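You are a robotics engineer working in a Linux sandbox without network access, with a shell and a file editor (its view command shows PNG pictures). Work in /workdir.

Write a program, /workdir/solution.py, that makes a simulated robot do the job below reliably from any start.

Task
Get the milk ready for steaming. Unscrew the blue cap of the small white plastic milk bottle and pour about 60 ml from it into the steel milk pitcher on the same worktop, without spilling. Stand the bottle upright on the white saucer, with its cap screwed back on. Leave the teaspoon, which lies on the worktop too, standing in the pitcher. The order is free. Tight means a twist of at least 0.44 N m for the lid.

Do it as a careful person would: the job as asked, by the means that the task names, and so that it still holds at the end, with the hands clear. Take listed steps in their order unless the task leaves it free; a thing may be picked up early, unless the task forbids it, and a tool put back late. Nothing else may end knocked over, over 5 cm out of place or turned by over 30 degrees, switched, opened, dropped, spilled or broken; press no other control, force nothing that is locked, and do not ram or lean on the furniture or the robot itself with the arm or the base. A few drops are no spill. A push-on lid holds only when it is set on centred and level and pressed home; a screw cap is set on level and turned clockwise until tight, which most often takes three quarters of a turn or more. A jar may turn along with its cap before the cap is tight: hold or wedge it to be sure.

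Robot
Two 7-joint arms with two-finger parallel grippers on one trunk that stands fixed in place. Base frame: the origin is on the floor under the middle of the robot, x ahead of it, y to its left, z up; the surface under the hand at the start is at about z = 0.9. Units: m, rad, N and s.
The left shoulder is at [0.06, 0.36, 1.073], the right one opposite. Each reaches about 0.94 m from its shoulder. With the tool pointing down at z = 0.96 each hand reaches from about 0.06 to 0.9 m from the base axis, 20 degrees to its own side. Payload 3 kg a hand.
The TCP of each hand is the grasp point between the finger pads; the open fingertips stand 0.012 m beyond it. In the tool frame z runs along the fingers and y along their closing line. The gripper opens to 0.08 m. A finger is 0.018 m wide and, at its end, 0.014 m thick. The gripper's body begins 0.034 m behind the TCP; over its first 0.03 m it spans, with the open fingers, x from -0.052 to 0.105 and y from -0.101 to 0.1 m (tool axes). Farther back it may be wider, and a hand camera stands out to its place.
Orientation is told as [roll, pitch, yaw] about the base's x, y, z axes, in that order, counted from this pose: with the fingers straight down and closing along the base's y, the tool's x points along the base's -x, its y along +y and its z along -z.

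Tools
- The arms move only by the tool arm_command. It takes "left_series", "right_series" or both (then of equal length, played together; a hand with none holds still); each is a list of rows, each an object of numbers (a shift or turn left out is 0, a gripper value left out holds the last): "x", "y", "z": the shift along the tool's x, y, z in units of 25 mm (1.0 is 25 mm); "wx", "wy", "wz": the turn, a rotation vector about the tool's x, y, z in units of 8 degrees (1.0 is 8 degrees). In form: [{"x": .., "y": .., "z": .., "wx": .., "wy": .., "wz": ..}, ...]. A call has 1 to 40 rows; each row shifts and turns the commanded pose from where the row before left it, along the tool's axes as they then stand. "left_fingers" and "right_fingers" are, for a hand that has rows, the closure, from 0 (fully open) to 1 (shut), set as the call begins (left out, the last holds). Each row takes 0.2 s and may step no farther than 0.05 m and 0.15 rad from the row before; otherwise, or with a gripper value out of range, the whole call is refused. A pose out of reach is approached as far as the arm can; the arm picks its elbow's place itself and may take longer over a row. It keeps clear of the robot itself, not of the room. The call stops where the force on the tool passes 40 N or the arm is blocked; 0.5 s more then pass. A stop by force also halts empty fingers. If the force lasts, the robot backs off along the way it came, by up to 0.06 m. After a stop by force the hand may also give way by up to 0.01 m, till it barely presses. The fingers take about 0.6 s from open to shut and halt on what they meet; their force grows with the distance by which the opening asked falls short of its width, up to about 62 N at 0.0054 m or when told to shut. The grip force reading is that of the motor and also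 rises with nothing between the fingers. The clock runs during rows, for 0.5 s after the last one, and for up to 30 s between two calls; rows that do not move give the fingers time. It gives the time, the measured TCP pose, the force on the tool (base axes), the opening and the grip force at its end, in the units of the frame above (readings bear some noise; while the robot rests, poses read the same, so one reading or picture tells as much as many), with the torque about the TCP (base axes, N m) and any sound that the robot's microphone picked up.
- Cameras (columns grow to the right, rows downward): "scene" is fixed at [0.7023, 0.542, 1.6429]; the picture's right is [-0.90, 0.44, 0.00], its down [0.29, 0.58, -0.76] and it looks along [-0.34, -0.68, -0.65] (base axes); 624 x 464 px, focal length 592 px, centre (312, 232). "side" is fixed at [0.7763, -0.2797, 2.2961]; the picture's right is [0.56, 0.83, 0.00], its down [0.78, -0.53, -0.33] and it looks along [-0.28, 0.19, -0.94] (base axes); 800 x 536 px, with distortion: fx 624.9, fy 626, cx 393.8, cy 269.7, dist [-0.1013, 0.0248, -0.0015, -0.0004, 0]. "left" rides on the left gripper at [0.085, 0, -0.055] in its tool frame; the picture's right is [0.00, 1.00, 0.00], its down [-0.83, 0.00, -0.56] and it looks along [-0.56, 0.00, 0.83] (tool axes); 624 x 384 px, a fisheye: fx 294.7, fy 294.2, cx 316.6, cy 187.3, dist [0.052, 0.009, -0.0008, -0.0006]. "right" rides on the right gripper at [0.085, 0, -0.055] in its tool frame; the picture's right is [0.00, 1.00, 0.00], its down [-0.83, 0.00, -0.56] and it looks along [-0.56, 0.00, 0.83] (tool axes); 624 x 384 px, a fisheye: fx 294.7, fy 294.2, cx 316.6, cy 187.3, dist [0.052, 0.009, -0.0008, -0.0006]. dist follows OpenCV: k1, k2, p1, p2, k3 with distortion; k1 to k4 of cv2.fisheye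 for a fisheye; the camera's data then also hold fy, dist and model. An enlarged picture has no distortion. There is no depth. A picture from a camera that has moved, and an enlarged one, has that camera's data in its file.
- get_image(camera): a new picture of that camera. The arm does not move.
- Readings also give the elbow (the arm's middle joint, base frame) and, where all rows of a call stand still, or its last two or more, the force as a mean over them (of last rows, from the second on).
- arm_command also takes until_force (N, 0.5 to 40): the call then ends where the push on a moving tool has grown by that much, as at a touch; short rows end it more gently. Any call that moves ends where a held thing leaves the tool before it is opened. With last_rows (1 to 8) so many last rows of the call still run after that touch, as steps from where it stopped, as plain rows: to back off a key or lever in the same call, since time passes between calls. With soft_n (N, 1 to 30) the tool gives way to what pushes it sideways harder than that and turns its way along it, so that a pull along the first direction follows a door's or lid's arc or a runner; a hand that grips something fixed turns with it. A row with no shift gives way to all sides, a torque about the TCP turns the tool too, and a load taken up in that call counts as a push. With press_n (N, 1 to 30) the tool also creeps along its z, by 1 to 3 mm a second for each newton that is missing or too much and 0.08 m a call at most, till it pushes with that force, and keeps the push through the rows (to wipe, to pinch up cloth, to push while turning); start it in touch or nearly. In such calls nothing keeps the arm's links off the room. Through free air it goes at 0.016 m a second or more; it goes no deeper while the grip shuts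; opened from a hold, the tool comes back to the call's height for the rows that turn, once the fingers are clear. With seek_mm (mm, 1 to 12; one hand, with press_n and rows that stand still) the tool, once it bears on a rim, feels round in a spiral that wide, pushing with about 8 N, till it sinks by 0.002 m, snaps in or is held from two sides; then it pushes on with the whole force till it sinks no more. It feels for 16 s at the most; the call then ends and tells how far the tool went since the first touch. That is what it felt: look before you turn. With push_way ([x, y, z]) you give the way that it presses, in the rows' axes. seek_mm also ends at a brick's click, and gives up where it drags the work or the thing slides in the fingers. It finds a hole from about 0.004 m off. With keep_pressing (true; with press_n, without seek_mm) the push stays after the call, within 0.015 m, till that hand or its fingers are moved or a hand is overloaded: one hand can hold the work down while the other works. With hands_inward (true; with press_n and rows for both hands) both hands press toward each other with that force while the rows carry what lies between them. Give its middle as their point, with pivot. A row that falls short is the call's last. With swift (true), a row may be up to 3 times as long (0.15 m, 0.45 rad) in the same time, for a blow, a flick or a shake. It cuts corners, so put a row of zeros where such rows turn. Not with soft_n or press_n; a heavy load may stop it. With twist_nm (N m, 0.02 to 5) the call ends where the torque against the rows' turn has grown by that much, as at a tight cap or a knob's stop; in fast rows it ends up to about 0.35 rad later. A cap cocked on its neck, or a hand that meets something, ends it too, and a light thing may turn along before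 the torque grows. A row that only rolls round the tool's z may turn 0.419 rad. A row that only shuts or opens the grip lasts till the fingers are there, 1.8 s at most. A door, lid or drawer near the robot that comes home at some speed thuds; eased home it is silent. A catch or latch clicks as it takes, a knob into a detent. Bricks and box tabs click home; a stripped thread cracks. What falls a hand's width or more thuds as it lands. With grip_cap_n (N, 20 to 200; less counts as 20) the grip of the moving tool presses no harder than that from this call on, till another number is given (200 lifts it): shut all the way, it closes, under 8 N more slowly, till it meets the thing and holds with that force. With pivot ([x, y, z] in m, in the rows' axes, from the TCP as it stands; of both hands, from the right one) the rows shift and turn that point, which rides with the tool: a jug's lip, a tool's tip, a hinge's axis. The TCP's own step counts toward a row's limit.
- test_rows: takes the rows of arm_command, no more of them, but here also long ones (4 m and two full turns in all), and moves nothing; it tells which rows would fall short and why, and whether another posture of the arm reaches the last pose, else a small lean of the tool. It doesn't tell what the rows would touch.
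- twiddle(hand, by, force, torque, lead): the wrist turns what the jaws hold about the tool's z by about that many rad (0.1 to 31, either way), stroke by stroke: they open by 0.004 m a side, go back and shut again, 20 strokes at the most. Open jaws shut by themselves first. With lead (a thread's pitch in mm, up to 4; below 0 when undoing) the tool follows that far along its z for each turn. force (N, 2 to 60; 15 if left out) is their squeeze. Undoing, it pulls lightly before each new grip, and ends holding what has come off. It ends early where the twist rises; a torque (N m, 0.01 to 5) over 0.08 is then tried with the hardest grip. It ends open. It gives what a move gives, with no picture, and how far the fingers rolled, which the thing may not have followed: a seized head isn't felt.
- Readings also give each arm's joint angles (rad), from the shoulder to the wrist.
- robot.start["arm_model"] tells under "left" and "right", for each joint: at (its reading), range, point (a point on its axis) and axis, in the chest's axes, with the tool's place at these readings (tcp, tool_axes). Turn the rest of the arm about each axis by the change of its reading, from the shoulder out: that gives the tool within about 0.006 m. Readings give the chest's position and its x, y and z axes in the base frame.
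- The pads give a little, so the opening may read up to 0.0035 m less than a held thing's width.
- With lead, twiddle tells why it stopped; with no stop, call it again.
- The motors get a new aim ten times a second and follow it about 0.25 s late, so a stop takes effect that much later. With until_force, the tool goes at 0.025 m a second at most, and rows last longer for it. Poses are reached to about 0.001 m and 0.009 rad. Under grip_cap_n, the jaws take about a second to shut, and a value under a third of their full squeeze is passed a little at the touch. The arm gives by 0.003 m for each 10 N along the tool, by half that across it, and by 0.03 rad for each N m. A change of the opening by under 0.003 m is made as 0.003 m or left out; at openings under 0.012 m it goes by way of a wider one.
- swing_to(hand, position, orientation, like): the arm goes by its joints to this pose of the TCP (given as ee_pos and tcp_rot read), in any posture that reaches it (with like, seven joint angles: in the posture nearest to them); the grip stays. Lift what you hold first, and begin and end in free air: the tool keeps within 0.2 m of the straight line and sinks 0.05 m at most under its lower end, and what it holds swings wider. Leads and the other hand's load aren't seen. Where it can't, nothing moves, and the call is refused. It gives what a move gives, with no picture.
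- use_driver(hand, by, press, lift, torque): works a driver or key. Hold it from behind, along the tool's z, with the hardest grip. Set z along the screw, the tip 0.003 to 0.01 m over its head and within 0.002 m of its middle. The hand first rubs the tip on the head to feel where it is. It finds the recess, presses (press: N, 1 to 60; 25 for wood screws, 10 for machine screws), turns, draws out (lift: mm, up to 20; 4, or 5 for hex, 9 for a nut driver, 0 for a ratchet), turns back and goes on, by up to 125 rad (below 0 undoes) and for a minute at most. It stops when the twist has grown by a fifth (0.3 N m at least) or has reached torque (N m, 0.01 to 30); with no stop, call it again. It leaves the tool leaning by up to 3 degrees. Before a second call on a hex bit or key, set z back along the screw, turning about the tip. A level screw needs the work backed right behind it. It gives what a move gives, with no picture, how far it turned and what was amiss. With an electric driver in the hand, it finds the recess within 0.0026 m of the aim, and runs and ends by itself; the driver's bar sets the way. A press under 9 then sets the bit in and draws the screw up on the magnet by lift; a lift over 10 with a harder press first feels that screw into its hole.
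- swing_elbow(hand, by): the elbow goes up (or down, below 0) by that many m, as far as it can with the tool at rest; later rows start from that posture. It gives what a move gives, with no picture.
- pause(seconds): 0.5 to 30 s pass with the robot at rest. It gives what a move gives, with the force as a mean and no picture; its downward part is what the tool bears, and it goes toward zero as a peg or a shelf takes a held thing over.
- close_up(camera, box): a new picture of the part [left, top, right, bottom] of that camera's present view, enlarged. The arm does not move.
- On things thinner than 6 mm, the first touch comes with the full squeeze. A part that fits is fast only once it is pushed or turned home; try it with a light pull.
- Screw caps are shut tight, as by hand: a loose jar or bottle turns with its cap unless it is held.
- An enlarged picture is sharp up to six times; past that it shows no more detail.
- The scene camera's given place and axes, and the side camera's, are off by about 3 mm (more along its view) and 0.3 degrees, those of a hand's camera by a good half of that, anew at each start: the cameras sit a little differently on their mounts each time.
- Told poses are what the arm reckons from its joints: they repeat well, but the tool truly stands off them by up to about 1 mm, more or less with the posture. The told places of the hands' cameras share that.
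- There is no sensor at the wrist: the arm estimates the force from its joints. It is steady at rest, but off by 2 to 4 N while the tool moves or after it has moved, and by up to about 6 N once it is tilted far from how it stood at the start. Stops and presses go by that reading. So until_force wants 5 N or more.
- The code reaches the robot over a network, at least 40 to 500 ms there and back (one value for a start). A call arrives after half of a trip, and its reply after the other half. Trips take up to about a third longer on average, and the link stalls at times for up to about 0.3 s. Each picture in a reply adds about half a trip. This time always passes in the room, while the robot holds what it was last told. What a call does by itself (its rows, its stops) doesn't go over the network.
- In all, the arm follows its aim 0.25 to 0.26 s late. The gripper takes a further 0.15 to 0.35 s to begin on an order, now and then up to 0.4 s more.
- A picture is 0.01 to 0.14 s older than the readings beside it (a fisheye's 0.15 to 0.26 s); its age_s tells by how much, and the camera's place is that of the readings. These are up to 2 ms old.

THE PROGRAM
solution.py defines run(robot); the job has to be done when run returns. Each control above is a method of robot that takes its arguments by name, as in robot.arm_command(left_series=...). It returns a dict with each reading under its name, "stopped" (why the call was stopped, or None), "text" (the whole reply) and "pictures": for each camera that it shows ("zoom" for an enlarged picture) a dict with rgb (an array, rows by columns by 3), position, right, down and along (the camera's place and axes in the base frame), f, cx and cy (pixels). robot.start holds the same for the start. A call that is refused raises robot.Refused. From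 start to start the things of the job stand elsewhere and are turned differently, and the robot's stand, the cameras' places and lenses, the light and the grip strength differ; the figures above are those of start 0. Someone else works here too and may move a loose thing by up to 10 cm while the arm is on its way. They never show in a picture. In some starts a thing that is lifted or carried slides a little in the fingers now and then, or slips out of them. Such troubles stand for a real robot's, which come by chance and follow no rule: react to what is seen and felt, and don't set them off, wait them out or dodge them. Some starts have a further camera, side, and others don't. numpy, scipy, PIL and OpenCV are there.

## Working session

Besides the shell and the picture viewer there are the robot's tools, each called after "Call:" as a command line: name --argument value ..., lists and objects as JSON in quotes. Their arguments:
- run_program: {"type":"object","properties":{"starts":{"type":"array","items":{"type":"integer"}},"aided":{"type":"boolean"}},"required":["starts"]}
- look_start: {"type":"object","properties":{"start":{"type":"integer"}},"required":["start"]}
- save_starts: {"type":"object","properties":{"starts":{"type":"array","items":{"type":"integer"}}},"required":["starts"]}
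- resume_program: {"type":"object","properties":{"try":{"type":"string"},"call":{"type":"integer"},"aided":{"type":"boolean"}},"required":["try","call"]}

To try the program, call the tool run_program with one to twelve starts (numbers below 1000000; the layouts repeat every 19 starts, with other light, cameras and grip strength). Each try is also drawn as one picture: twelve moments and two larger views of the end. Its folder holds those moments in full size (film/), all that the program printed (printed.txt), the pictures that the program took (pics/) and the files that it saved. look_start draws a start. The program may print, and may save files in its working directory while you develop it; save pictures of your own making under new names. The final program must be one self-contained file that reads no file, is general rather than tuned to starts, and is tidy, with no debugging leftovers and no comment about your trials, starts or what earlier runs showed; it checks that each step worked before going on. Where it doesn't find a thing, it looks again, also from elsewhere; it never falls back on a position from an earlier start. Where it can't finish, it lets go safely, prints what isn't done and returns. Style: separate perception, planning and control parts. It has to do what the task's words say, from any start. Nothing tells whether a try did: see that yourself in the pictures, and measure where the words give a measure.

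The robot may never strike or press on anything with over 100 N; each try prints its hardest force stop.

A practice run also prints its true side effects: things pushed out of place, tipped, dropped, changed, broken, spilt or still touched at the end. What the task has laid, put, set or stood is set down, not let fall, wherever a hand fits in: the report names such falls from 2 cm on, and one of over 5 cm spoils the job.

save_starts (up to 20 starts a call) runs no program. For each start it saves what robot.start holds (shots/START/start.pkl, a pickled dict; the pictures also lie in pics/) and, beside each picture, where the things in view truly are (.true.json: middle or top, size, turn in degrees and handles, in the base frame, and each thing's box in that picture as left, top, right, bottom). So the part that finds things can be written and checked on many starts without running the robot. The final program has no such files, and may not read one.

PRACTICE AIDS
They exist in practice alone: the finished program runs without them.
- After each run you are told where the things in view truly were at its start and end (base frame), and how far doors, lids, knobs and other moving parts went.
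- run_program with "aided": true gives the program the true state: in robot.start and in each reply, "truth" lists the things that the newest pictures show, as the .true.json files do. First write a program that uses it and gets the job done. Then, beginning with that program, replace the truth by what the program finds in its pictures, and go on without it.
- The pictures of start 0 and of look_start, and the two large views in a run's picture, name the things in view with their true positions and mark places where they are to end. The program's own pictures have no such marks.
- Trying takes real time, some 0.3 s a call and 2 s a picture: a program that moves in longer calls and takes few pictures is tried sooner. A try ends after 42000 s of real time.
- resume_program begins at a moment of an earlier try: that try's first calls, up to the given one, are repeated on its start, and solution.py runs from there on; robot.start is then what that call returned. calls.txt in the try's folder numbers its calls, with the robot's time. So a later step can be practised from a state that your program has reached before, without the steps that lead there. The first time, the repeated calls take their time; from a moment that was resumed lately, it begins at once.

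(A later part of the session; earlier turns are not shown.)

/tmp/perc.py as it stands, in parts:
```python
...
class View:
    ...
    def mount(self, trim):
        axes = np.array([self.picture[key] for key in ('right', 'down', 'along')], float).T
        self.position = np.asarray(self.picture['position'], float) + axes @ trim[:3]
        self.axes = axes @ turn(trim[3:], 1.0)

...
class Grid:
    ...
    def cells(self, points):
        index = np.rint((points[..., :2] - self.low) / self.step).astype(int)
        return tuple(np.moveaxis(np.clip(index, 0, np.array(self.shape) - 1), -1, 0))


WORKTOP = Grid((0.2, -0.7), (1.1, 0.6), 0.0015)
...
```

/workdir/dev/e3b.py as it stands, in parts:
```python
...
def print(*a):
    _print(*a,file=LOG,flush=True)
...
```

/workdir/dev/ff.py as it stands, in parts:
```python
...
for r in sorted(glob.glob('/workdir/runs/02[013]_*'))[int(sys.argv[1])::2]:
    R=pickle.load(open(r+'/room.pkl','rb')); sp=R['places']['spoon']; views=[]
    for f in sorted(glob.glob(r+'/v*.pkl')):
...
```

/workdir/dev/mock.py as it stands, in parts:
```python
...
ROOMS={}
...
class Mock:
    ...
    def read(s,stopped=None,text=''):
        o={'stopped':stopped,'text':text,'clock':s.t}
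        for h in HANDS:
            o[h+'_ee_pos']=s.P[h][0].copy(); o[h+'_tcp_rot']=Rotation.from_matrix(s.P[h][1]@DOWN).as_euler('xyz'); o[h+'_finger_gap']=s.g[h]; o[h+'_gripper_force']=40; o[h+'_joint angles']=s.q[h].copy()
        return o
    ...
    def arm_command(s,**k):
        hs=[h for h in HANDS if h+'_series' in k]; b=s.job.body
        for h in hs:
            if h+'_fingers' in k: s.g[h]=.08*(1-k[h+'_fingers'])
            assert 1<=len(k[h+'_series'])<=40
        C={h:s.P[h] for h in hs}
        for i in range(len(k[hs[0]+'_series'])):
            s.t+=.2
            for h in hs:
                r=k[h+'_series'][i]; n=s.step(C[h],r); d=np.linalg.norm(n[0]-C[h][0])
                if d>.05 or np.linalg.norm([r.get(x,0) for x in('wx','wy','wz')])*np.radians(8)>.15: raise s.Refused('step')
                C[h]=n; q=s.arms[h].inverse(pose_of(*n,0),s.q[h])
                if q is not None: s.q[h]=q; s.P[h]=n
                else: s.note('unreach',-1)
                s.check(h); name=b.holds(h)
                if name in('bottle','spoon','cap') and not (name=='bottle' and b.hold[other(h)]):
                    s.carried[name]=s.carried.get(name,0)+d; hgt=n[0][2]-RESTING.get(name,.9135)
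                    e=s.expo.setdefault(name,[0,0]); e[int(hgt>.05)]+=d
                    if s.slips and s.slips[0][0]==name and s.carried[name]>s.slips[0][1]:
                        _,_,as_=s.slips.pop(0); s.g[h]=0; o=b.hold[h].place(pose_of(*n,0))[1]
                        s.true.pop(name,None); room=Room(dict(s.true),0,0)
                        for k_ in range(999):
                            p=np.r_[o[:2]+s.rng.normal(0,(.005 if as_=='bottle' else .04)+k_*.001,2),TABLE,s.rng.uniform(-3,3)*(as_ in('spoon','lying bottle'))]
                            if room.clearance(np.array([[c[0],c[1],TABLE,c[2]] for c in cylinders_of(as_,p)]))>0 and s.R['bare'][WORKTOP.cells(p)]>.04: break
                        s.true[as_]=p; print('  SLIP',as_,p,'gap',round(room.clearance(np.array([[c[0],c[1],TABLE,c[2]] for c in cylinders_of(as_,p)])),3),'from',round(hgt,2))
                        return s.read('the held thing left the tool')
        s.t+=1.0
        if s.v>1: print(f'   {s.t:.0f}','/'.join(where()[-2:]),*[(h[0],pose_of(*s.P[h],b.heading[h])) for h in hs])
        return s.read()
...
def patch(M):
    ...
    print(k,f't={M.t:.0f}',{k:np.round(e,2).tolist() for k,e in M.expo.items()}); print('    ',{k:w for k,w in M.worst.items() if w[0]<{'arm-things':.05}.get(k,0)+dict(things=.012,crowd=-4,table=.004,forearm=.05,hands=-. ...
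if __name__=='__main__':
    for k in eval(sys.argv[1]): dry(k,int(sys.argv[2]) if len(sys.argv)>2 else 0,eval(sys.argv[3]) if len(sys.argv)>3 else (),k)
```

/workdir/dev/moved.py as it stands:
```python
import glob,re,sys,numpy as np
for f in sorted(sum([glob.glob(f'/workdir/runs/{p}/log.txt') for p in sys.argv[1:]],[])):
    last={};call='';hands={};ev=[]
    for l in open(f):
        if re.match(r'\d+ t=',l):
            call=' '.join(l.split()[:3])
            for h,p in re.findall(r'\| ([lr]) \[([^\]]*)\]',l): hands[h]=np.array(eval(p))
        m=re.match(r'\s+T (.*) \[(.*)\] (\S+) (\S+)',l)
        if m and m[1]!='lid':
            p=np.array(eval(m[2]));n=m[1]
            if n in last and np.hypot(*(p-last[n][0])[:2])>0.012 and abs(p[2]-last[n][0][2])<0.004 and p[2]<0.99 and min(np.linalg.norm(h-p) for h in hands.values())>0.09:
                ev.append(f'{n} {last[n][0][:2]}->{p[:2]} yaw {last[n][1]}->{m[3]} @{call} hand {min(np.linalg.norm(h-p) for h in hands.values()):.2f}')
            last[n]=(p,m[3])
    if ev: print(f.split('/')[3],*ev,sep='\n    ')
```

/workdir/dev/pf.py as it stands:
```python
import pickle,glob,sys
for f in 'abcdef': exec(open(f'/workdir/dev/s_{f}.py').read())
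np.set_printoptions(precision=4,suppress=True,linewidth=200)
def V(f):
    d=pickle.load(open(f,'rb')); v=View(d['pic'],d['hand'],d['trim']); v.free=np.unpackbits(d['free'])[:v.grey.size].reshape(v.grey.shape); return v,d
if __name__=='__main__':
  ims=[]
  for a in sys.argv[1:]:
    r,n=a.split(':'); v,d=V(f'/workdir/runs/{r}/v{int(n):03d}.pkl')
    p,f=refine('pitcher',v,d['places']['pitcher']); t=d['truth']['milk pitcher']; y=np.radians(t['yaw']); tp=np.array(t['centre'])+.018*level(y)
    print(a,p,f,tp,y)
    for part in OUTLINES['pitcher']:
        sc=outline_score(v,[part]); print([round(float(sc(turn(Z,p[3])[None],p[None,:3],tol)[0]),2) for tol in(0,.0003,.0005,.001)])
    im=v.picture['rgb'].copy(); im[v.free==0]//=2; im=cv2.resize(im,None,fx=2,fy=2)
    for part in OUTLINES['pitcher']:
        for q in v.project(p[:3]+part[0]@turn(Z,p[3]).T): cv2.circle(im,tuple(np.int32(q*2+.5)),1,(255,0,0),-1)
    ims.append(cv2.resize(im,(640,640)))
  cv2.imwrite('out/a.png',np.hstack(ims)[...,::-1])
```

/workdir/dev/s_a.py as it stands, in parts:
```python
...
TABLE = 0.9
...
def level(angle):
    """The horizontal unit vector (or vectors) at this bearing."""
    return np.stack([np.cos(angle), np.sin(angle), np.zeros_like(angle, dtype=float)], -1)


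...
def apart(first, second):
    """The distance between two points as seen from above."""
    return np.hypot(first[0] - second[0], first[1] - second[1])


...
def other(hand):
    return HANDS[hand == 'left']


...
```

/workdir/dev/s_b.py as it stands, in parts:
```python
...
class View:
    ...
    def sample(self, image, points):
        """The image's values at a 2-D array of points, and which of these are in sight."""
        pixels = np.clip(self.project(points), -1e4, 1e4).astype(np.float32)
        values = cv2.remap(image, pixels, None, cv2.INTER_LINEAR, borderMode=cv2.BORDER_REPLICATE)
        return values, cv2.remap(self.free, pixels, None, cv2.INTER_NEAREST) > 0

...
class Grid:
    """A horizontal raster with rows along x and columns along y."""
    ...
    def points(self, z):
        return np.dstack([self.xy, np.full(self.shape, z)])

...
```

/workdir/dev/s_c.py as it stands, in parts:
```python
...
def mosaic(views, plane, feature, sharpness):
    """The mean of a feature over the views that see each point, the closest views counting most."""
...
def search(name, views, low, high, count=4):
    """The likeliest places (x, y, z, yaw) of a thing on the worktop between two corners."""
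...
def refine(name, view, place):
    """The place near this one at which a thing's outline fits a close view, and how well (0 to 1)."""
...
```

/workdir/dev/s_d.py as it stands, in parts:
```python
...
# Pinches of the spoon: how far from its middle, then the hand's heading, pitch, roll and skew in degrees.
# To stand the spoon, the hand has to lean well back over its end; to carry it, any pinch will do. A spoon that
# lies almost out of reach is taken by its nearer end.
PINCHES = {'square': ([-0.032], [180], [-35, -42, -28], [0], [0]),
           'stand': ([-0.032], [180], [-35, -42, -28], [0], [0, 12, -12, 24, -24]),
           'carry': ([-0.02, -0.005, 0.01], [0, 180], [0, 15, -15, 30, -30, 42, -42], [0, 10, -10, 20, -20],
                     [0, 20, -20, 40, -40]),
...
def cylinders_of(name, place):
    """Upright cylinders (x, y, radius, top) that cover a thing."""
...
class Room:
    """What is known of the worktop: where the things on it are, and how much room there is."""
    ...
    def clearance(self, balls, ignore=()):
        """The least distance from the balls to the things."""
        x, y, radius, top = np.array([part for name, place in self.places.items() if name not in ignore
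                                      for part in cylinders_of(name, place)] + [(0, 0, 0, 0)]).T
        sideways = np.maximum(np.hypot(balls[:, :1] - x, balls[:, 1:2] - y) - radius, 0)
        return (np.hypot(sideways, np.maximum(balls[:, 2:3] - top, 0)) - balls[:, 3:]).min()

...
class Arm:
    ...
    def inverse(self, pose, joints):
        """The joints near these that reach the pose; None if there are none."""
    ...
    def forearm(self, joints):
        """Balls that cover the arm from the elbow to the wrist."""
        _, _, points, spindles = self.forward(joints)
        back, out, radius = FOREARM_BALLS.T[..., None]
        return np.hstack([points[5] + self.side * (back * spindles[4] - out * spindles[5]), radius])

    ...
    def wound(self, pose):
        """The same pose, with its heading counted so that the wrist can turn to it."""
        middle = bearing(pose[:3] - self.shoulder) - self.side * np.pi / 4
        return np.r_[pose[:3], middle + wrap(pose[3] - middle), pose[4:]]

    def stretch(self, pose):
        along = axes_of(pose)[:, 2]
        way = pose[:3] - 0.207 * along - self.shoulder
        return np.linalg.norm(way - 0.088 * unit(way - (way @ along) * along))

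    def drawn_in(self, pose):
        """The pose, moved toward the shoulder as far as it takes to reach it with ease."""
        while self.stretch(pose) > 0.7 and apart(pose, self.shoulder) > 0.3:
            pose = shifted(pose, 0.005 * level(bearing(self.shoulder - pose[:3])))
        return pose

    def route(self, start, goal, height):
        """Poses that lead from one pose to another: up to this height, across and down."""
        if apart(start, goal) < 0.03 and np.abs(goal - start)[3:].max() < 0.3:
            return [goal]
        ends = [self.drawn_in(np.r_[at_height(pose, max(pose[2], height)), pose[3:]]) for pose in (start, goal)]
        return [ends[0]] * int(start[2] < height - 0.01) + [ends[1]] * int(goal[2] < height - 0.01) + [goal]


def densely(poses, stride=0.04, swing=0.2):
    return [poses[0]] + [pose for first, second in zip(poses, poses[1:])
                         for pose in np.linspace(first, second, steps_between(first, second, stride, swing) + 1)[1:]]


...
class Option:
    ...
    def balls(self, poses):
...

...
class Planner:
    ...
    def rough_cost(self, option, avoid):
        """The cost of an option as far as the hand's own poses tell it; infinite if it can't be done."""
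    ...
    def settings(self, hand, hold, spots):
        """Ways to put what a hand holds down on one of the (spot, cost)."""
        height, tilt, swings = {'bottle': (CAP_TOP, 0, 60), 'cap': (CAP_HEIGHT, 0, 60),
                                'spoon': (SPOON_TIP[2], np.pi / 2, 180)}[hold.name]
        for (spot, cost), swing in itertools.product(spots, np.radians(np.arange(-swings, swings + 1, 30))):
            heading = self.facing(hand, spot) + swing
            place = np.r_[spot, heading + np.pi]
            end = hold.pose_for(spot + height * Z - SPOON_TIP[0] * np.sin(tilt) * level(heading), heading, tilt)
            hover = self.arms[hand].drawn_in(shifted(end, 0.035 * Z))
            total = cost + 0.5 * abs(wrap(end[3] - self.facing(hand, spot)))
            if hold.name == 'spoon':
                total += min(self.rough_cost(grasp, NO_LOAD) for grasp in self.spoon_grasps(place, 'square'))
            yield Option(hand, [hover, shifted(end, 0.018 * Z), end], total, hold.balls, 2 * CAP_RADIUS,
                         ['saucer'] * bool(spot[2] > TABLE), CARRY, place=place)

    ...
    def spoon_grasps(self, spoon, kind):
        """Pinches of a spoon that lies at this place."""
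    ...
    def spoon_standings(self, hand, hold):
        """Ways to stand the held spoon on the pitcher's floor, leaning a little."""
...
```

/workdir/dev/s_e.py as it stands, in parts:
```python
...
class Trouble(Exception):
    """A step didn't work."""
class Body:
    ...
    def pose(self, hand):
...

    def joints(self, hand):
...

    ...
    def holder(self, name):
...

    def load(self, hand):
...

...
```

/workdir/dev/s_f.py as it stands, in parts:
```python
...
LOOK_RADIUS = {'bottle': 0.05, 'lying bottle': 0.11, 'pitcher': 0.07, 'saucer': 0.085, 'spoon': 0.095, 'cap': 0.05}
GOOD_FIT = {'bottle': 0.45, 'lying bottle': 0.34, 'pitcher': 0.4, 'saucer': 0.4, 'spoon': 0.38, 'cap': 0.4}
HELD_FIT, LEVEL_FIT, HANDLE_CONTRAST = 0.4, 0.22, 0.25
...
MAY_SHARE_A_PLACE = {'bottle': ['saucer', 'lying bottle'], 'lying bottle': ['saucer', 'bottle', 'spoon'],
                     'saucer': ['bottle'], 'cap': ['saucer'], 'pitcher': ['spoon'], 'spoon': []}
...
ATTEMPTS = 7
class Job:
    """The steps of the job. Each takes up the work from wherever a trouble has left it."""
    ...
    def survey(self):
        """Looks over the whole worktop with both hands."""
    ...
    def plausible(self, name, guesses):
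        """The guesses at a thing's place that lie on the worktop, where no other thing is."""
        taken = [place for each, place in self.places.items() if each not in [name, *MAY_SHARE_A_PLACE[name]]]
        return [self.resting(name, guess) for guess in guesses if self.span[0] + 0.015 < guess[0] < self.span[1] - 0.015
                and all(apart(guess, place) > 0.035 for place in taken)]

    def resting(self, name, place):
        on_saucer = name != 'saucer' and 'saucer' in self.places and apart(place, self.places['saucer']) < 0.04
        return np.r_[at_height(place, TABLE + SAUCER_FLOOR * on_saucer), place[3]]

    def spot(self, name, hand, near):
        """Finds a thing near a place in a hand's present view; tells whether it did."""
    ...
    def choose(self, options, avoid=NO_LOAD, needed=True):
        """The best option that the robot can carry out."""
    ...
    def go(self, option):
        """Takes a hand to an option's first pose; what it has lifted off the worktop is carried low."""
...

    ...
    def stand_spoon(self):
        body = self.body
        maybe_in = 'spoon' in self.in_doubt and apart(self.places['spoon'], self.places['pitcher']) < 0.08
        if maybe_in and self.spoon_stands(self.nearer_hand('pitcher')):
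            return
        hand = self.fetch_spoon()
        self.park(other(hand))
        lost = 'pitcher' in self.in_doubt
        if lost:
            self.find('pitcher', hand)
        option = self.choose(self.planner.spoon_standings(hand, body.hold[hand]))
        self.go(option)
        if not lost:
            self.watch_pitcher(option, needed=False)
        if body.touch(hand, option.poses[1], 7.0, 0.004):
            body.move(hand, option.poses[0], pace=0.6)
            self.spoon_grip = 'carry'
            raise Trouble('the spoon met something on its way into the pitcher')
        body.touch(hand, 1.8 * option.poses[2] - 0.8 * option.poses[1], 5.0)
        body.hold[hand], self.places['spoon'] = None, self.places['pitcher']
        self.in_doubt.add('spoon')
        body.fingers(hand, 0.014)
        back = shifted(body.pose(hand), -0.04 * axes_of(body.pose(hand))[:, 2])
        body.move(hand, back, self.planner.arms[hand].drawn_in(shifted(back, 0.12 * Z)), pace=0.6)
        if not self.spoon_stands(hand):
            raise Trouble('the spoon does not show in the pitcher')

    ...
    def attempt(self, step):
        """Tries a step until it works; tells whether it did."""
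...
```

```bash
cd /workdir/dev; cat > ff2.py <<'EOF'
# false spoon fits in the later (non-survey) wide views, as spot() would do it (refine on the wide view itself)
from pf import *
rng=np.random.default_rng(0)
for r in sorted(glob.glob('/workdir/runs/023_*'))[int(sys.argv[1])::2]:
    R=pickle.load(open(r+'/room.pkl','rb')); sp=R['places']['spoon']; views=[]; later=[]
    for f in sorted(glob.glob(r+'/v*.pkl')):
        v,d=V(f)
        if 'survey' in d['where']: v.mount(R['trim'][v.camera]); views.append(v)
        elif 'find' in d['where'] and v.grey.shape==(384,624) and 'dist' in v.picture: later.append((f,v,d))
    front,back=R['span']; row=[]
    for g in search('spoon',views,(front,-0.45),(back-0.05,0.36),4)[1:]:
        p,f=max((refine('spoon',v,g) for v in views),key=lambda x:x[1])
        if f>.3: row.append(f"{f:.2f}@{g[0]-front:.3f},{g[1]:.2f},{np.degrees(g[3]):.0f}")
    print(r.split('/')[-1],'survey',*row,flush=True); row=[]
    for f,v,d in later[:4]:
        near=d['pose'][d['hand']][:3].copy(); near[2]=TABLE
        for g in search('spoon',[v],near-.14,near+.14,3):
            if not front+.015<g[0]<back-.015 or min(apart(g,q) for n,q in d['places'].items() if n!='spoon')<.035: continue
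            p,fit=refine('spoon',v,g); near_=[n[:3] for n,q in d['places'].items() if apart(q,p)<0.08]
            row.append(f"{fit:.2f}{near_ or ''}".replace("'",''))
        row.append('|')
    print('      close',*row,flush=True)
EOF
(timeout 560 python3 ff2.py 0 > out/ff0.txt 2>&1 &) ; timeout 560 python3 ff2.py 1 > out/ff1.txt 2>&1; sleep 8; cat out/ff0.txt out/ff1.txt
```

```text
023_start31007 survey 0.44@0.028,0.09,95
      close 0.21[sau, bot] 0.26[sau, bot] 0.18[sau, bot] | 0.51[spo] 0.17 0.00[pit] | 0.27 0.00[pit] 0.00 | 0.26[spo] -0.03[pit] 0.09 |
023_start31009 survey 0.46@0.018,0.19,-90 0.47@0.024,0.09,95
      close 0.17[sau, bot] 0.15[sau, bot] | 0.23 0.24 | 0.22[pit] 0.18[pit] 0.21 | 0.11[pit, spo] 0.18[pit, spo] |
023_start31011 survey 0.39@0.022,-0.02,90 0.41@0.022,0.08,90 0.42@0.022,0.18,-90
      close 0.22[sau, bot] 0.09 0.13[sau, bot] | 0.43 0.27 0.14[spo] | 0.26[pit, spo] 0.18 0.18[pit, spo] |
023_start31013 survey 0.51@0.030,0.19,-90 0.54@0.036,0.09,95 0.48@0.030,-0.25,90
      close 0.27[sau, bot] 0.15[sau, bot] 0.22[sau, bot] | 0.36 0.00 |
023_start31015 survey
      close 0.21[sau, bot] 0.18[sau, bot] 0.03[sau, bot] | 0.10 0.18[pit, spo] 0.17[pit, spo] |
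023_start31017 survey 0.49@0.024,0.19,-90 0.50@0.030,0.09,95
023_start31008 survey 0.41@0.024,-0.02,90 0.43@0.022,0.08,-90 0.40@0.024,-0.14,-90
      close 0.31[spo] 0.18[sau, bot] 0.24[sau, bot] | |
023_start31010 survey 0.44@0.028,0.19,-90 0.55@0.034,0.09,95
      close 0.26[sau, bot] 0.18[sau, bot] 0.09 | 0.11[pit, spo] 0.14[pit, spo] 0.13[pit, spo] |
023_start31012 survey 0.37@0.022,-0.14,-90 0.39@0.024,0.08,90 0.35@0.024,-0.02,90
      close 0.25[sau, bot] 0.13 0.17[sau, bot] | 0.16[sau, bot] 0.22[pit, spo] |
023_start31014 survey 0.44@0.022,-0.15,-90 0.44@0.022,-0.03,90 0.47@0.022,0.08,90
      close 0.19[sau, bot] 0.31[sau, bot] 0.29[sau, bot] | 0.25[pit, spo] 0.22[pit, spo] |
023_start31016 survey 0.47@0.030,0.19,-90 0.53@0.036,0.09,95
      close 0.14[sau, bot] 0.22[sau, bot] 0.24[sau, bot] | 0.42 0.22 0.18[spo] | 0.23[sau, bot] 0.12[pit, spo] |
023_start31018 survey 0.46@0.012,0.19,-90
      close 0.11 0.25[sau, bot] 0.05[sau, bot] | 0.11[pit, spo] |
```

```bash
cd /workdir/dev; sed -n '/^def bare_worktop/,$p' s_b.py; cat > mo.py <<'EOF'
from pf import *
ims=[]
for r in sys.argv[1:]:
    r='/workdir/runs/'+r; R=pickle.load(open(r+'/room.pkl','rb')); views=[]
    for f in sorted(glob.glob(r+'/v*.pkl')):
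        v,d=V(f)
        if 'survey' not in d['where']: break
        v.mount(R['trim'][v.camera]); views.append(v)
    g=Grid((0.2,-0.45),(0.6,0.4),0.001); pl=g.points(TABLE)
    im=mosaic(views,pl,lambda v:np.dstack([v.sample(v.picture['rgb'][...,k].astype(np.float32),pl)[0] for k in range(3)]),4).clip(0,255).astype(np.uint8).copy()
    x=g.xy[...,0]; im[(np.abs(x-R['span'][0])<0.0006)]=(255,0,0); im[(np.abs(x-R['span'][0]-0.04)<0.0006)]=(0,255,0); print(r,R['span'],im.shape); ims.append(im)
cv2.imwrite('out/a.png',np.vstack(ims)[...,::-1])
EOF
python3 mo.py 023_start31013 023_start31011
```

```text
def bare_worktop(views):
    """The cells of the worktop at which two views from well apart show the same speckle."""
    grains = [grain(view) for view in views]
    power = [blur(image * image, 6) + 0.1 for image in grains]
    agreement = np.zeros(WORKTOP.shape, np.float32)
    for i, j in itertools.combinations(range(len(views)), 2):
        if np.linalg.norm(views[i].position - views[j].position) > 0.1:
            agreement = np.maximum(agreement, blur(grains[i] * grains[j], 6) / np.sqrt(power[i] * power[j]))
    return agreement > 0.55


def worktop_span(bare):
    """The x of the worktop's front and back edge."""
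    central = np.abs(WORKTOP.xy[0, :, 1]) < 0.25
    breaks = np.flatnonzero(np.r_[True, bare[1:-1, central].mean(1) < 0.4, True])
    longest = np.diff(breaks).argmax()
    return WORKTOP.xy[breaks[longest:longest + 2], 0, 0]


def map_worktop(bare, places):
    """Two maps of distances, the given places left aside: to anything that isn't bare worktop, and
    to the clutter at its sides."""
    taken = cv2.morphologyEx(1 - bare.astype(np.uint8), cv2.MORPH_CLOSE, disc(0.018))
    taken = cv2.morphologyEx(taken, cv2.MORPH_OPEN, disc(0.013))
    for place in places:
        taken[np.linalg.norm(WORKTOP.xy - place[:2], axis=-1) < 0.07] = 0
    front, back = worktop_span(bare)
    x = WORKTOP.xy[..., 0]
    taken[x < front] = 1
    _, labels = cv2.connectedComponents(taken * ((x > front + 0.025) & (x < back - 0.025)))
    clutter = np.isin(labels, labels[:, [0, -1]]) & (labels > 0)
    return [cv2.distanceTransform(1 - mask.astype(np.uint8), cv2.DIST_L2, 5) * WORKTOP.step
            for mask in (taken, clutter)]
/workdir/runs/023_start31013 [0.272 1.1  ] (400, 851, 3)
/workdir/runs/023_start31011 [0.2    1.0685] (400, 851, 3)
```

View /workdir/dev/out/a.png

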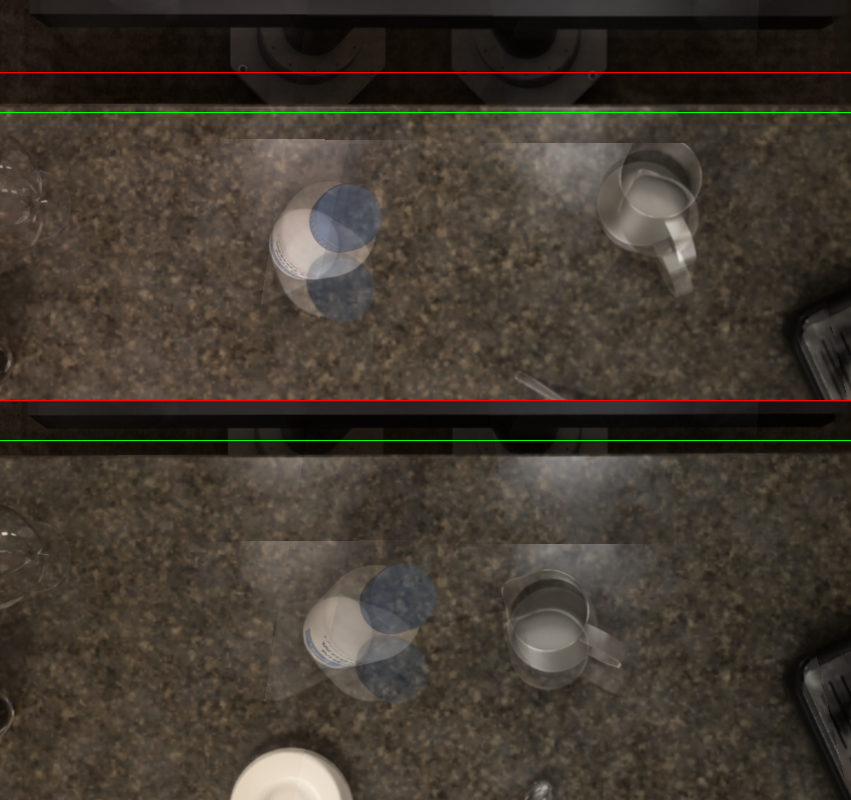

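```bash
cd /workdir/dev; python3 - <<'EOF'
import pickle,glob,json,re,collections
edge={}
for f in glob.glob('/workdir/shots/*/pics/*.true.json')+glob.glob('/workdir/shots/*/*.true.json'):
    k=int(f.split('/')[3].replace('start',''))%19
    d=json.load(open(f)); d=d if isinstance(d,list) else d.get('things',d)
    for t in d:
        if isinstance(t,dict) and t.get('name')=='steam wand': edge[k]=round(t['centre'][0]-0.216,3)
print(edge)
o=[]
for f in sorted(glob.glob('/workdir/runs/0[12]*/room.pkl')):
    R=pickle.load(open(f,'rb')); k=int(f.split('start')[1].split('/')[0])%19
    if 'span' in R and k in edge: o.append((round(edge[k]-R['span'][0],3),round(R['span'][1]-edge[k],2),round(min(p[0] for p in R['places'].values())-edge[k],3)))
print(len(o)); print(sorted(collections.Counter(x[0] for x in o).items())); print(sorted(collections.Counter(x[1] for x in o).items())); print(min(x[2] for x in o))
EOF
```

```text
{3: 0.255, 8: 0.305, 5: 0.305, 17: 0.305, 9: 0.305, 2: 0.305, 11: 0.305, 13: 0.255, 6: 0.255, 14: 0.305, 7: 0.355, 0: 0.255, 10: 0.305, 18: 0.305, 15: 0.355, 12: 0.305, 16: 0.355, 4: 0.255, 1: 0.305}
37
[(np.float64(0.015), 3), (np.float64(0.016), 2), (np.float64(0.017), 2), (np.float64(0.018), 1), (np.float64(0.021), 2), (np.float64(0.027), 3), (np.float64(0.028), 2), (np.float64(0.03), 4), (np.float64(0.031), 3), (np.float64(0.033), 2), (np.float64(0.034), 3), (np.float64(0.055), 10)]
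[(np.float64(0.75), 5), (np.float64(0.8), 22), (np.float64(0.81), 10)]
0.04
```

```bash
cd /workdir/dev; python3 - <<'EOF'
import pickle,glob
edge={3: 0.255, 8: 0.305, 5: 0.305, 17: 0.305, 9: 0.305, 2: 0.305, 11: 0.305, 13: 0.255, 6: 0.255, 14: 0.305, 7: 0.355, 0: 0.255, 10: 0.305, 18: 0.305, 15: 0.355, 12: 0.305, 16: 0.355, 4: 0.255, 1: 0.305}
for f in sorted(glob.glob('/workdir/runs/02[013]*/room.pkl')):
    R=pickle.load(open(f,'rb')); k=int(f.split('start')[1].split('/')[0])%19
    n=min(R['places'],key=lambda n:R['places'][n][0]); d=R['places'][n][0]-edge[k]
    if d<0.085: print(f.split('/')[3],k,n,round(d,3),R['places'][n].round(3),R['span'])
EOF
python3 moved.py '01[4-7]*' | cut -c1-150 | grep -v "^0" | head -40
```

```text
020_start105 10 pitcher 0.042 [0.347 0.068 0.9   1.74 ] [0.29 1.1 ]
020_start106 11 pitcher 0.066 [ 0.371  0.019  0.9   -3.04 ] [0.284 1.1  ]
020_start109 14 pitcher 0.076 [0.381 0.174 0.9   1.94 ] [0.275 1.1  ]
020_start111 16 pitcher 0.074 [0.429 0.208 0.9   2.18 ] [0.338 1.1  ]
021_start114 0 pitcher 0.072 [ 0.327 -0.016  0.9   -2.72 ] [0.2    1.0655]
021_start2005 10 pitcher 0.042 [0.347 0.068 0.9   1.74 ] [0.2885 1.1   ]
023_start31008 0 pitcher 0.077 [ 0.332 -0.014  0.9   -2.64 ] [0.2    1.0685]
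023_start31018 10 pitcher 0.04 [0.345 0.069 0.9   1.76 ] [0.2885 1.1   ]
    teaspoon [0.588 0.205]->[0.59  0.298] yaw 11.0->-14.0 @171 t=336.7 lift_spoon/approach hand 0.11
    teaspoon [0.9   0.065]->[0.979 0.09 ] yaw 165.0->180.0 @183 t=367.2 lift_spoon/approach hand 0.09
```

```bash
cd /workdir/dev; python3 - <<'EOF'
def sub(f,old,new):
    s=open(f).read(); assert s.count(old)==1,(f,old,s.count(old)); open(f,'w').write(s.replace(old,new))
sub('s_f.py',"'spoon': 0.38, 'cap'","'spoon': 0.33, 'cap'")
sub('s_f.py','''        """The guesses at a thing's place that lie on the worktop, where no other thing is."""
        taken = [place for each, place in self.places.items() if each not in [name, *MAY_SHARE_A_PLACE[name]]]
        return [self.resting(name, guess) for guess in guesses if self.span[0] + 0.015 < guess[0] < self.span[1] - 0.015
                and all(apart(guess, place) > 0.035 for place in taken)]
''','''        """The guesses at a thing's place that lie on the worktop, where no other thing is.

        The worktop's edge looks like a spoon's handle, so the spoon is taken to lie well clear of it."""
        taken = [place for each, place in self.places.items() if each not in [name, *MAY_SHARE_A_PLACE[name]]]
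        front, back = self.span[0] + (0.045 if name == 'spoon' else 0.015), self.span[1] - 0.015
        return [self.resting(name, guess) for guess in guesses
                if front < guess[0] < back and all(apart(guess, place) > 0.035 for place in taken)]
''')
sub('s_d.py','''PINCHES = {'square': ([-0.032], [180], [-35, -42, -28], [0], [0]),
           'stand': ([-0.032], [180], [-35, -42, -28], [0], [0, 12, -12, 24, -24]),
''','''PINCHES = {'stand': ([-0.032], [180], [-35, -42, -28], [0], [0]),
''')
sub('s_d.py',"self.spoon_grasps(place, 'square')","self.spoon_grasps(place, 'stand')")
sub('s_d.py','''# To stand the spoon, the hand has to lean well back over its end; to carry it, any pinch will do. A spoon that
# lies almost out of reach is taken by its nearer end.''','''# To stand the spoon, the hand has to pinch it squarely and lean well back over its end; to carry it, any pinch
# will do. A spoon that lies almost out of reach is taken by its nearer end.''')
EOF
cat > mk2.py <<'EOF'
# dry run of the spoon step alone, with the spoon shifted and turned at random
import sys; a=sys.argv[1:]; sys.argv=['x','[]']; exec(open('/workdir/dev/mock.py').read().split("if __name__")[0])
import io,contextlib
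_ls=Job.lift_spoon; KS=[]
def ls(self,kind): _ls(self,kind); KS.append(kind[0]+'%.0f'%OPT[0].cost)
Job.lift_spoon=ls
_ap=Job.approach; OPT=[0]
def ap(self,*x): OPT[0]=_ap(self,*x); return OPT[0]
Job.approach=ap
for k in eval(a[0]):
    row=[]
    for seed in range(int(a[1])):
        R=pickle.load(open(ROOMS[k],'rb')); rng=np.random.default_rng(seed+100*k); pl=R['places']
        pl['bottle']=np.r_[pl['saucer'][:2],TABLE+.008,0]; s0=pl.pop('spoon'); p=s0
        while seed:
            p=s0+np.r_[rng.uniform(.04,.1)*level(rng.uniform(-4,4)),rng.uniform(-.5,.5)]
            if Room(pl,0,0).clearance(np.array([[c[0],c[1],TABLE,c[2]] for c in cylinders_of('spoon',p)]))>.01 and R['bare'][WORKTOP.cells(p)]>.03: break
        pl['spoon']=p; M=Mock(R); patch(M); KS.clear(); job=Job(M); out=io.StringIO()
        with contextlib.redirect_stdout(out): job.survey(); ok=job.attempt(job.stand_spoon)
        row.append('-'.join(KS)+('' if ok else ' FAIL')+('(%d)'%out.getvalue().count('Trouble') if out.getvalue() else ''))
    print(k,' | '.join(row),flush=True)
EOF
(timeout 570 python3 mk2.py 'range(0,19,2)' 5 > out/m0.txt 2>&1 &); timeout 570 python3 mk2.py 'range(1,19,2)' 5 > out/m1.txt 2>&1; sleep 20; cat out/m0.txt out/m1.txt
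```

```text
0 s0 | s0 | c1-s2 | c2-s0 | s0
2 s6 | s5 | s5 | s1 | c1-s0
4 s0 | s1 | s0 | s0 | s1
6 s0 | s0 | s0 | s0 | s0
8 c1-s0 | c1-s0 | c5-s0 | c4-s0 | c3-s0
10 s1 | s2 | c2-s1 | s1 | s3
12 s3 | c0-s0 | c0-s0 | s2 | c0-s0
14 c2-s1 | s5 | c3-s1 | s6 | c7-s1
1 s0 | s1 | s0 | c2-s1 | s1
3 s1 | c0-s2 | s1 | c0-s3 | s1
5 s0 | s1 FAIL(7) | s0 | s0 | s0
7 c2-s0 | c0-s0 | c1-s0 | s2 | s0
9 s3 | s1 | s2 | s7 | s8
11 s1 | s0 | s0 | s5 | s1
13 c0-s2(1) | c5-s1 | s5 | s4 | c5-s1
15 c0-s0 | c0-s0 | c1-s0 | c2-s0 | c1-s0
17 s0 | s0 | s0 | s0 | c0-s1
```

```bash
cd /workdir/dev; cat > mk3.py <<'EOF'
import sys; a=sys.argv[1:]; sys.argv=['x','[]']; exec(open('/workdir/dev/mock.py').read().split("if __name__")[0])
k,seed=int(a[0]),int(a[1])
R=pickle.load(open(ROOMS[k],'rb')); rng=np.random.default_rng(seed+100*k); pl=R['places']
pl['bottle']=np.r_[pl['saucer'][:2],TABLE+.008,0]; s0=pl.pop('spoon'); p=s0
while seed:
    p=s0+np.r_[rng.uniform(.04,.1)*level(rng.uniform(-4,4)),rng.uniform(-.5,.5)]
    if Room(pl,0,0).clearance(np.array([[c[0],c[1],TABLE,c[2]] for c in cylinders_of('spoon',p)]))>.01 and R['bare'][WORKTOP.cells(p)]>.03: break
pl['spoon']=p; print(pl); M=Mock(R,int(a[2])); patch(M); job=Job(M); job.survey(); ATTEMPTS=2; print(job.attempt(job.stand_spoon)); print(M.worst)
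EOF
python3 mk3.py 5 1 2 2>&1 | cut -c1-220 | tail -32; python3 mk3.py 13 0 1 2>&1 | cut -c1-220
```

```text
{'bottle': array([ 0.681, -0.13 ,  0.908,  0.   ]), 'saucer': array([ 0.681, -0.13 ,  0.9  ,  0.   ]), 'pitcher': array([ 0.404,  0.19 ,  0.9  , -2.8  ]), 'spoon': array([0.651, 0.215, 0.9  , 0.995])}
   3 survey ('l', array([ 0.42,  0.12,  1.27,  0.  , -0.  ,  0.35])) ('r', array([ 0.42, -0.22,  1.27,  0.  ,  0.  ,  0.35]))
   7 survey ('l', array([ 0.48,  0.12,  1.28,  1.  , -0.  ,  0.2 ])) ('r', array([ 0.48, -0.22,  1.28, -1.  , -0.  ,  0.2 ]))
   11 survey ('l', array([0.56, 0.12, 1.24, 0.  , 0.  , 0.25])) ('r', array([ 0.56, -0.22,  1.24,  0.  ,  0.  ,  0.25]))
   15 survey ('l', array([ 0.64,  0.12,  1.25, -1.4 , -0.  ,  0.3 ])) ('r', array([ 0.64, -0.22,  1.25,  1.4 , -0.  ,  0.3 ]))
   20 survey ('l', array([ 0.72,  0.12,  1.19,  0.  , -0.  ,  0.  ])) ('r', array([ 0.72, -0.22,  1.19,  0.  , -0.  ,  0.  ]))
   26 park/travel ('l', array([0.38, 0.48, 1.4 , 0.  , 0.  , 0.  ]))
   31 park/travel ('r', array([ 0.42, -0.55,  1.37,  0.  , -0.  ,  0.  ]))
   fetch_spoon/kind_of_pinch ('right', np.float64(0.9), array([0.635, 0.19 , 0.916, 4.137, 0.   , 0.489])) 0.1
   lift_spoon/approach ('right', np.float64(0.9), array([0.635, 0.19 , 0.916, 4.137, 0.   , 0.489])) 0.1
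   40 approach/go ('r', array([ 0.611,  0.108,  1.183, -2.604, -0.   ,  0.435]))
   45 approach/go ('r', array([0.635, 0.19 , 1.056, 4.137, 0.   , 0.489]))
   50 lift_spoon/approach ('r', array([0.635, 0.19 , 1.056, 4.137, 0.   , 0.489]))
   52 lift_spoon/approach ('r', array([ 0.635,  0.19 ,  0.941,  4.137, -0.   ,  0.489]))
   60 fetch_spoon/lift_spoon ('r', array([ 0.635,  0.19 ,  0.916,  4.137, -0.   ,  0.489]))
   61 fetch_spoon/lift_spoon ('r', array([ 0.635,  0.19 ,  0.917,  4.137, -0.   ,  0.489]))
   66 fetch_spoon/lift_spoon ('r', array([ 0.635,  0.19 ,  0.945,  4.137, -0.   ,  0.489]))
Trouble: no clear way was found
Trouble: no clear way was found
False
{'things': (0.113, 'lift_spoon/approach/go'), 'arm-things': (0.042, 'stand_spoon/fetch_spoon/lift_spoon'), 'crowd': (-0.0, 'fetch_spoon/park/travel'), 'table': (0.035, 'stand_spoon/fetch_spoon/lift_spoon'), 'forearm': (0
{'bottle': array([ 0.591, -0.061,  0.908,  0.   ]), 'saucer': array([ 0.591, -0.061,  0.9  ,  0.   ]), 'pitcher': array([ 0.519,  0.101,  0.9  , -2.12 ]), 'spoon': array([0.676, 0.123, 0.9  , 0.777])}
   fetch_spoon/kind_of_pinch None 0.0
   fetch_spoon/kind_of_pinch ('left', np.float64(0.0), array([ 0.672,  0.119,  0.913, -2.364,  0.   ,  0.   ])) 1.1
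   lift_spoon/approach ('left', np.float64(0.0), array([ 0.672,  0.119,  0.913, -2.364,  0.   ,  0.   ])) 1.1
   fetch_spoon/put_aside ('left', np.float64(2.5), array([ 0.503, -0.244,  0.913, -0.938,  0.   ,  0.   ])) 0.5
   put_aside/go ('left', np.float64(14.9), [array([0.672, 0.119, 1.046]), array([ 0.436, -0.103,  1.046]), array([ 0.503, -0.244,  1.046]), array([ 0.503, -0.244,  0.948])]) 0.3
   fetch_spoon/kind_of_pinch ('right', np.float64(1.7), array([ 0.518, -0.264,  0.916, -0.938,  0.   ,  0.489])) 0.1
   lift_spoon/approach ('right', np.float64(1.7), array([ 0.518, -0.264,  0.916, -0.938,  0.   ,  0.489])) 0.1
   attempt/stand_spoon ('right', np.float64(1.6), array([ 0.512,  0.095,  1.004,  0.788,  0.   , -0.925])) 0.2
   stand_spoon/go ('right', np.float64(13.6), [array([ 0.518, -0.264,  0.961]), array([ 0.402, -0.075,  0.961]), array([ 0.402, -0.075,  1.128]), array([0.526, 0.109, 1.128])]) 0.5
   stand_spoon/watch_pitcher ('left', np.float64(5.8), array([ 0.444,  0.231,  1.256, -1.045,  0.   , -0.279])) 0.1
Trouble: the robot refused a call (step)
   attempt/stand_spoon ('right', np.float64(2.7), array([ 0.51 ,  0.101,  1.004,  0.09 ,  0.   , -0.925])) 0.1
   stand_spoon/go ('right', np.float64(2.9), [array([0.524, 0.106, 1.124]), array([0.529, 0.102, 1.128])]) 0.2
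   stand_spoon/watch_pitcher ('left', np.float64(5.7), array([ 0.599,  0.065,  1.177, -3.575,  0.   , -0.279])) 0.2
   spoon_stands/find ('right', np.float64(0.0), array([0.519, 0.101, 1.2  , 0.788, 0.   , 0.   ])) 0.1
True
{'things': (0.013, 'fetch_spoon/put_aside/go'), 'arm-things': (0.064, 'stand_spoon/fetch_spoon/lift_spoon'), 'crowd': (-2.245, 'stand_spoon/fetch_spoon/lift_spoon'), 'table': (0.035, 'stand_spoon/fetch_spoon/lift_spoon')
```

```bash
cd /workdir/dev; sed -i "s/raise s.Refused('step')/raise s.Refused(f'step {where()} {h} row {i} {d:.3f} {r} {b.heading}')/" mock.py; python3 mk3.py 13 0 2 2>&1 | cut -c1-420 | grep -B4 -A2 Trouble
cat >> mk3.py <<'EOF'
if len(a)>3:
    b=job.body; h=b.holder('spoon'); P=job.planner; arm=P.arms[h]; print(b.pose(h),b.joints(h),arm.low,arm.high)
    av=np.vstack([b.balls(other(h)),P.arms[other(h)].forearm(b.joints(other(h)))])
    for o in P.spoon_standings(h,b.hold[h]):
        c=P.rough_cost(o,av); u=arm.wound(o.poses[0])-o.poses[0]; ps=[x+u for x in o.poses]; route=arm.route(b.pose(h),ps[0],o.height); q=b.joints(h); path=densely([b.pose(h)]+route+ps[1:])
        for i,p in enumerate(path):
            q2=arm.inverse(p,q)
            if q2 is None: break
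            q=q2
        print(round(c,1),ps[0][3].round(2),i,len(path),p,q)
EOF
python3 mk3.py 5 1 0 x 2>&1 | cut -c1-220 | tail -20
```

```text
   stand_spoon/watch_pitcher ('left', np.float64(5.8), array([ 0.444,  0.231,  1.256, -1.045,  0.   , -0.279])) 0.1
   132 watch_pitcher/go ('l', array([ 0.444,  0.231,  1.256, -1.045, -0.   , -0.279]))
   142 attempt/stand_spoon ('r', array([ 0.524,  0.106,  1.128,  0.775, -0.   , -0.925]))
   151 attempt/stand_spoon ('r', array([ 0.524,  0.106,  1.124,  0.776, -0.   , -0.925]))
Trouble: the robot refused a call (step ['attempt', 'stand_spoon'] right row 0 0.070 {'x': 2.4553027154084286, 'y': 0.007761121439643481, 'z': 1.3783352655097914, 'wx': -0.03697143321373301, 'wy': 4.3805365035859874e-16, 'wz': -0.02785997323631105} {'left': np.float64(-1.044623042620544), 'right': np.float64(0.7820644091855901)})
   155 attempt/recover ('l', array([ 0.432,  0.252,  1.342, -1.045, -0.   , -0.279]))
   159 park/travel ('l', array([ 0.38,  0.48,  1.4 ,  0.  , -0.  , -0.  ]))
{'things': (0.113, 'lift_spoon/approach/go'), 'arm-things': (0.042, 'stand_spoon/fetch_spoon/lift_spoon'), 'crowd': (-0.0, 'fetch_spoon/park/travel'), 'table': (0.035, 'stand_spoon/fetch_spoon/lift_spoon'), 'forearm': (0
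[0.635 0.19  0.945 4.137 0.    0.489] [ 0.46   0.748  0.356  1.515 -0.206  0.447 -3.303] [-2.862 -1.728 -2.862  0.105 -2.862 -0.576 -3.648] [2.862 1.728 2.862 3.037 2.862 3.124 2.077]
inf 4.15 18 26 [ 0.354  0.111  1.177  4.154  0.    -0.925] [ 0.815  0.732  0.407  0.743 -0.145  2.624 -2.986]
inf 4.5 18 25 [ 0.37   0.13   1.169  4.503  0.    -0.925] [ 1.005  0.843  0.344  0.552 -0.568  2.667 -3.523]
inf 4.85 13 26 [ 0.485  0.146  1.21   4.527  0.    -0.282] [ 0.709  0.725  0.399  0.641 -0.328  1.95  -3.529]
0.8 -1.08 14 49 [0.585 0.183 1.21  3.062 0.    0.198] [ 0.759  0.73   0.185  0.689 -0.296  1.562 -2.35 ]
0.7 -0.73 13 47 [0.593 0.188 1.21  3.223 0.    0.224] [ 0.733  0.71   0.211  0.741 -0.298  1.485 -2.503]
0.6 -0.38 13 45 [0.591 0.189 1.21  3.232 0.    0.206] [ 0.736  0.727  0.214  0.708 -0.292  1.512 -2.513]
0.6 -0.04 13 43 [0.588 0.19  1.21  3.243 0.    0.186] [ 0.74   0.747  0.217  0.667 -0.287  1.544 -2.525]
0.6 0.31 13 42 [0.586 0.19  1.21  3.287 0.    0.175] [ 0.737  0.751  0.226  0.659 -0.281  1.552 -2.561]
0.4 0.66 13 40 [0.582 0.191 1.21  3.303 0.    0.149] [ 0.744  0.779  0.23   0.604 -0.276  1.594 -2.578]
0.2 1.01 12 38 [0.586 0.192 1.21  3.457 0.    0.181] [ 0.695  0.698  0.263  0.765 -0.27   1.472 -2.716]
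0.3 1.36 12 36 [0.581 0.192 1.21  3.476 0.    0.152] [ 0.702  0.719  0.268  0.723 -0.265  1.514 -2.732]
0.4 1.71 12 35 [0.577 0.192 1.21  3.53  0.    0.135] [ 0.698  0.724  0.278  0.711 -0.26   1.53  -2.774]
0.5 2.06 12 33 [0.57  0.192 1.21  3.559 0.    0.096] [ 0.709  0.756  0.283  0.647 -0.256  1.591 -2.799]
0.6 2.41 11 31 [0.576 0.191 1.21  3.704 0.    0.135] [ 0.654  0.68   0.316  0.801 -0.245  1.464 -2.931]
0.9 2.76 11 29 [0.567 0.191 1.21  3.742 0.    0.085] [ 0.667  0.711  0.321  0.736 -0.244  1.534 -2.959]
1.1 3.11 11 28 [0.556 0.182 1.21  3.82  0.    0.054] [ 0.643  0.669  0.34   0.804 -0.231  1.533 -3.011]
inf 3.46 13 26 [ 0.48   0.149  1.21   3.765  0.    -0.282] [ 0.728  0.768  0.336  0.549 -0.203  1.994 -2.906]
inf 3.8 18 25 [ 0.365  0.133  1.169  3.804  0.    -0.925] [ 0.731  0.827  0.42   0.617  0.169  2.583 -2.537]
```

```bash
cd /workdir/dev; python3 - <<'EOF'
def sub(f,old,new):
    s=open(f).read(); assert s.count(old)==1,(f,old,s.count(old)); open(f,'w').write(s.replace(old,new))
sub('s_d.py','''        return [ends[0]] * int(start[2] < height - 0.01) + [ends[1]] * int(goal[2] < height - 0.01) + [goal]
''','''        farthest = max(np.linspace(*ends, 9)[1:-1], key=self.stretch)
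        detour = [self.drawn_in(farthest)] * int(self.stretch(farthest) > 0.705)
        return [ends[0]] * int(start[2] < height - 0.01) + detour + [ends[1]] * int(goal[2] < height - 0.01) + [goal]
''')
sub('s_f.py','''        option = self.choose(self.planner.spoon_standings(hand, body.hold[hand]))
        self.go(option)
''','''        option = self.choose(self.planner.spoon_standings(hand, body.hold[hand]), needed=False)
        if not option:
            self.spoon_grip = 'carry'
            raise Trouble('the spoon cannot be stood from this grip')
        self.go(option)
''')
s=open('mk2.py').read()
s=s.replace("        while seed:\n","""        p0=pl.pop('pitcher'); q=p0
        while seed%2:
            q=p0+np.r_[rng.uniform(.04,.1)*level(rng.uniform(-4,4)),rng.uniform(-.5,.5)]
            if Room(pl,0,0).clearance(np.array([[c[0],c[1],TABLE,c[2]] for c in cylinders_of('pitcher',q)]))>.01 and R['open'][WORKTOP.cells(q)]>.07 and q[0]>min(p0[0],.36): break
        pl['pitcher']=q
        while seed:
""").replace("range(int(a[1]))","eval(a[1])")
open('mk2.py','w').write(s)
EOF
python3 mk3.py 5 1 1 2>&1 | cut -c1-200 | tail -8
(timeout 550 python3 mk2.py 'range(0,19,2)' 'range(5,13)' > out/m0.txt 2>&1 &); timeout 550 python3 mk2.py 'range(1,19,2)' 'range(5,13)' > out/m1.txt 2>&1; sleep 15; cat out/m0.txt out/m1.txt
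```

```text
   fetch_spoon/kind_of_pinch ('right', np.float64(0.9), array([0.635, 0.19 , 0.916, 4.137, 0.   , 0.489])) 0.2
   lift_spoon/approach ('right', np.float64(0.9), array([0.635, 0.19 , 0.916, 4.137, 0.   , 0.489])) 0.1
   attempt/stand_spoon ('right', np.float64(0.4), array([ 0.402,  0.181,  1.004,  1.361,  0.   , -0.925])) 0.5
   stand_spoon/go ('right', np.float64(10.8), [array([0.635, 0.19 , 0.961]), array([0.515, 0.075, 0.961]), array([0.515, 0.075, 1.128]), array([0.406, 0.2  , 1.128])]) 0.5
   stand_spoon/watch_pitcher ('left', np.float64(5.7), array([ 0.293,  0.29 ,  1.256, -0.733,  0.   , -0.279])) 0.1
   spoon_stands/find ('right', np.float64(0.0), array([0.404, 0.19 , 1.2  , 1.012, 0.   , 0.   ])) 0.0
True
{'things': (0.028, 'attempt/stand_spoon/go'), 'arm-things': (0.042, 'stand_spoon/fetch_spoon/lift_spoon'), 'crowd': (-0.0, 'fetch_spoon/park/travel'), 'table': (0.035, 'stand_spoon/fetch_spoon/lift_sp
0 c4-s0 | c3-s2 | c7-s1 | s0 | s1 | s0 | c1-s1 | s0
2 s1 | c0-s0 | s1 | c0-s0 | s3 | c0-s0 | c2-s0 | c1-s0
4 s1(1) | s0 | s0 | s1 | s1 | s0 | s0 | c0-s0
6 s0 | s0 | s0 | s0 | s0 | s0 | s0 | s0
8 c1-s0 | c0-s0 |  FAIL(7) | c2-s0 | c1-s2 | c2-s0 | c6-s0 | c2-s0
10 c0-s3 | s1 | c0-s0 | s2 | s1 | c0-s0 | c0-s1 | s2
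12 s1 | s1 | s1 | s3 | s1 | c0-s0 | c0-s0 | s1
14 c9-s0 | c4-s1 | c1-s0 | s7 FAIL(7) | c5-s0 | c2-s1 | c11-s0 | c7-s1
1 s0 | c0-s0 | c0-s1 | s1 | s0 | s0 | s0 | s4
3 s0 | c0-s0 | c0-s0 | c0-s3 | c0-s1 | s3 | s0 | s1
5 s0 | s1 | c0-s0 | s0 | s0 | s0 | c0-s0 | s1
7 c3-s0 | c8-s0 | c2-s0 FAIL(7) | c1-s0 | s0 | c0-s0 | c0-s1 | s4
9 c0-s0 | s1 | s2 | s11 | s1 | s3 | s9 | s0
11 s7 | s0 | s0 | c2-s1 | c0-s0 | s6 | s2 | s1
13 c0-s1 | c1-s2(1) | c0-s2 | c1-s1 | c0-s0 | c3-s1 | c0-s0 | c3-s2(1)
15 c1-s0 | c0-s0 | c1-s0 | c1-s0 | c0-s0 | c0-s0 | c0-s0 | c1-s0
17 s0 | s0 | s0 | s1 | s0 FAIL(7) | s0 | s0 FAIL(7) | c0-s0
```

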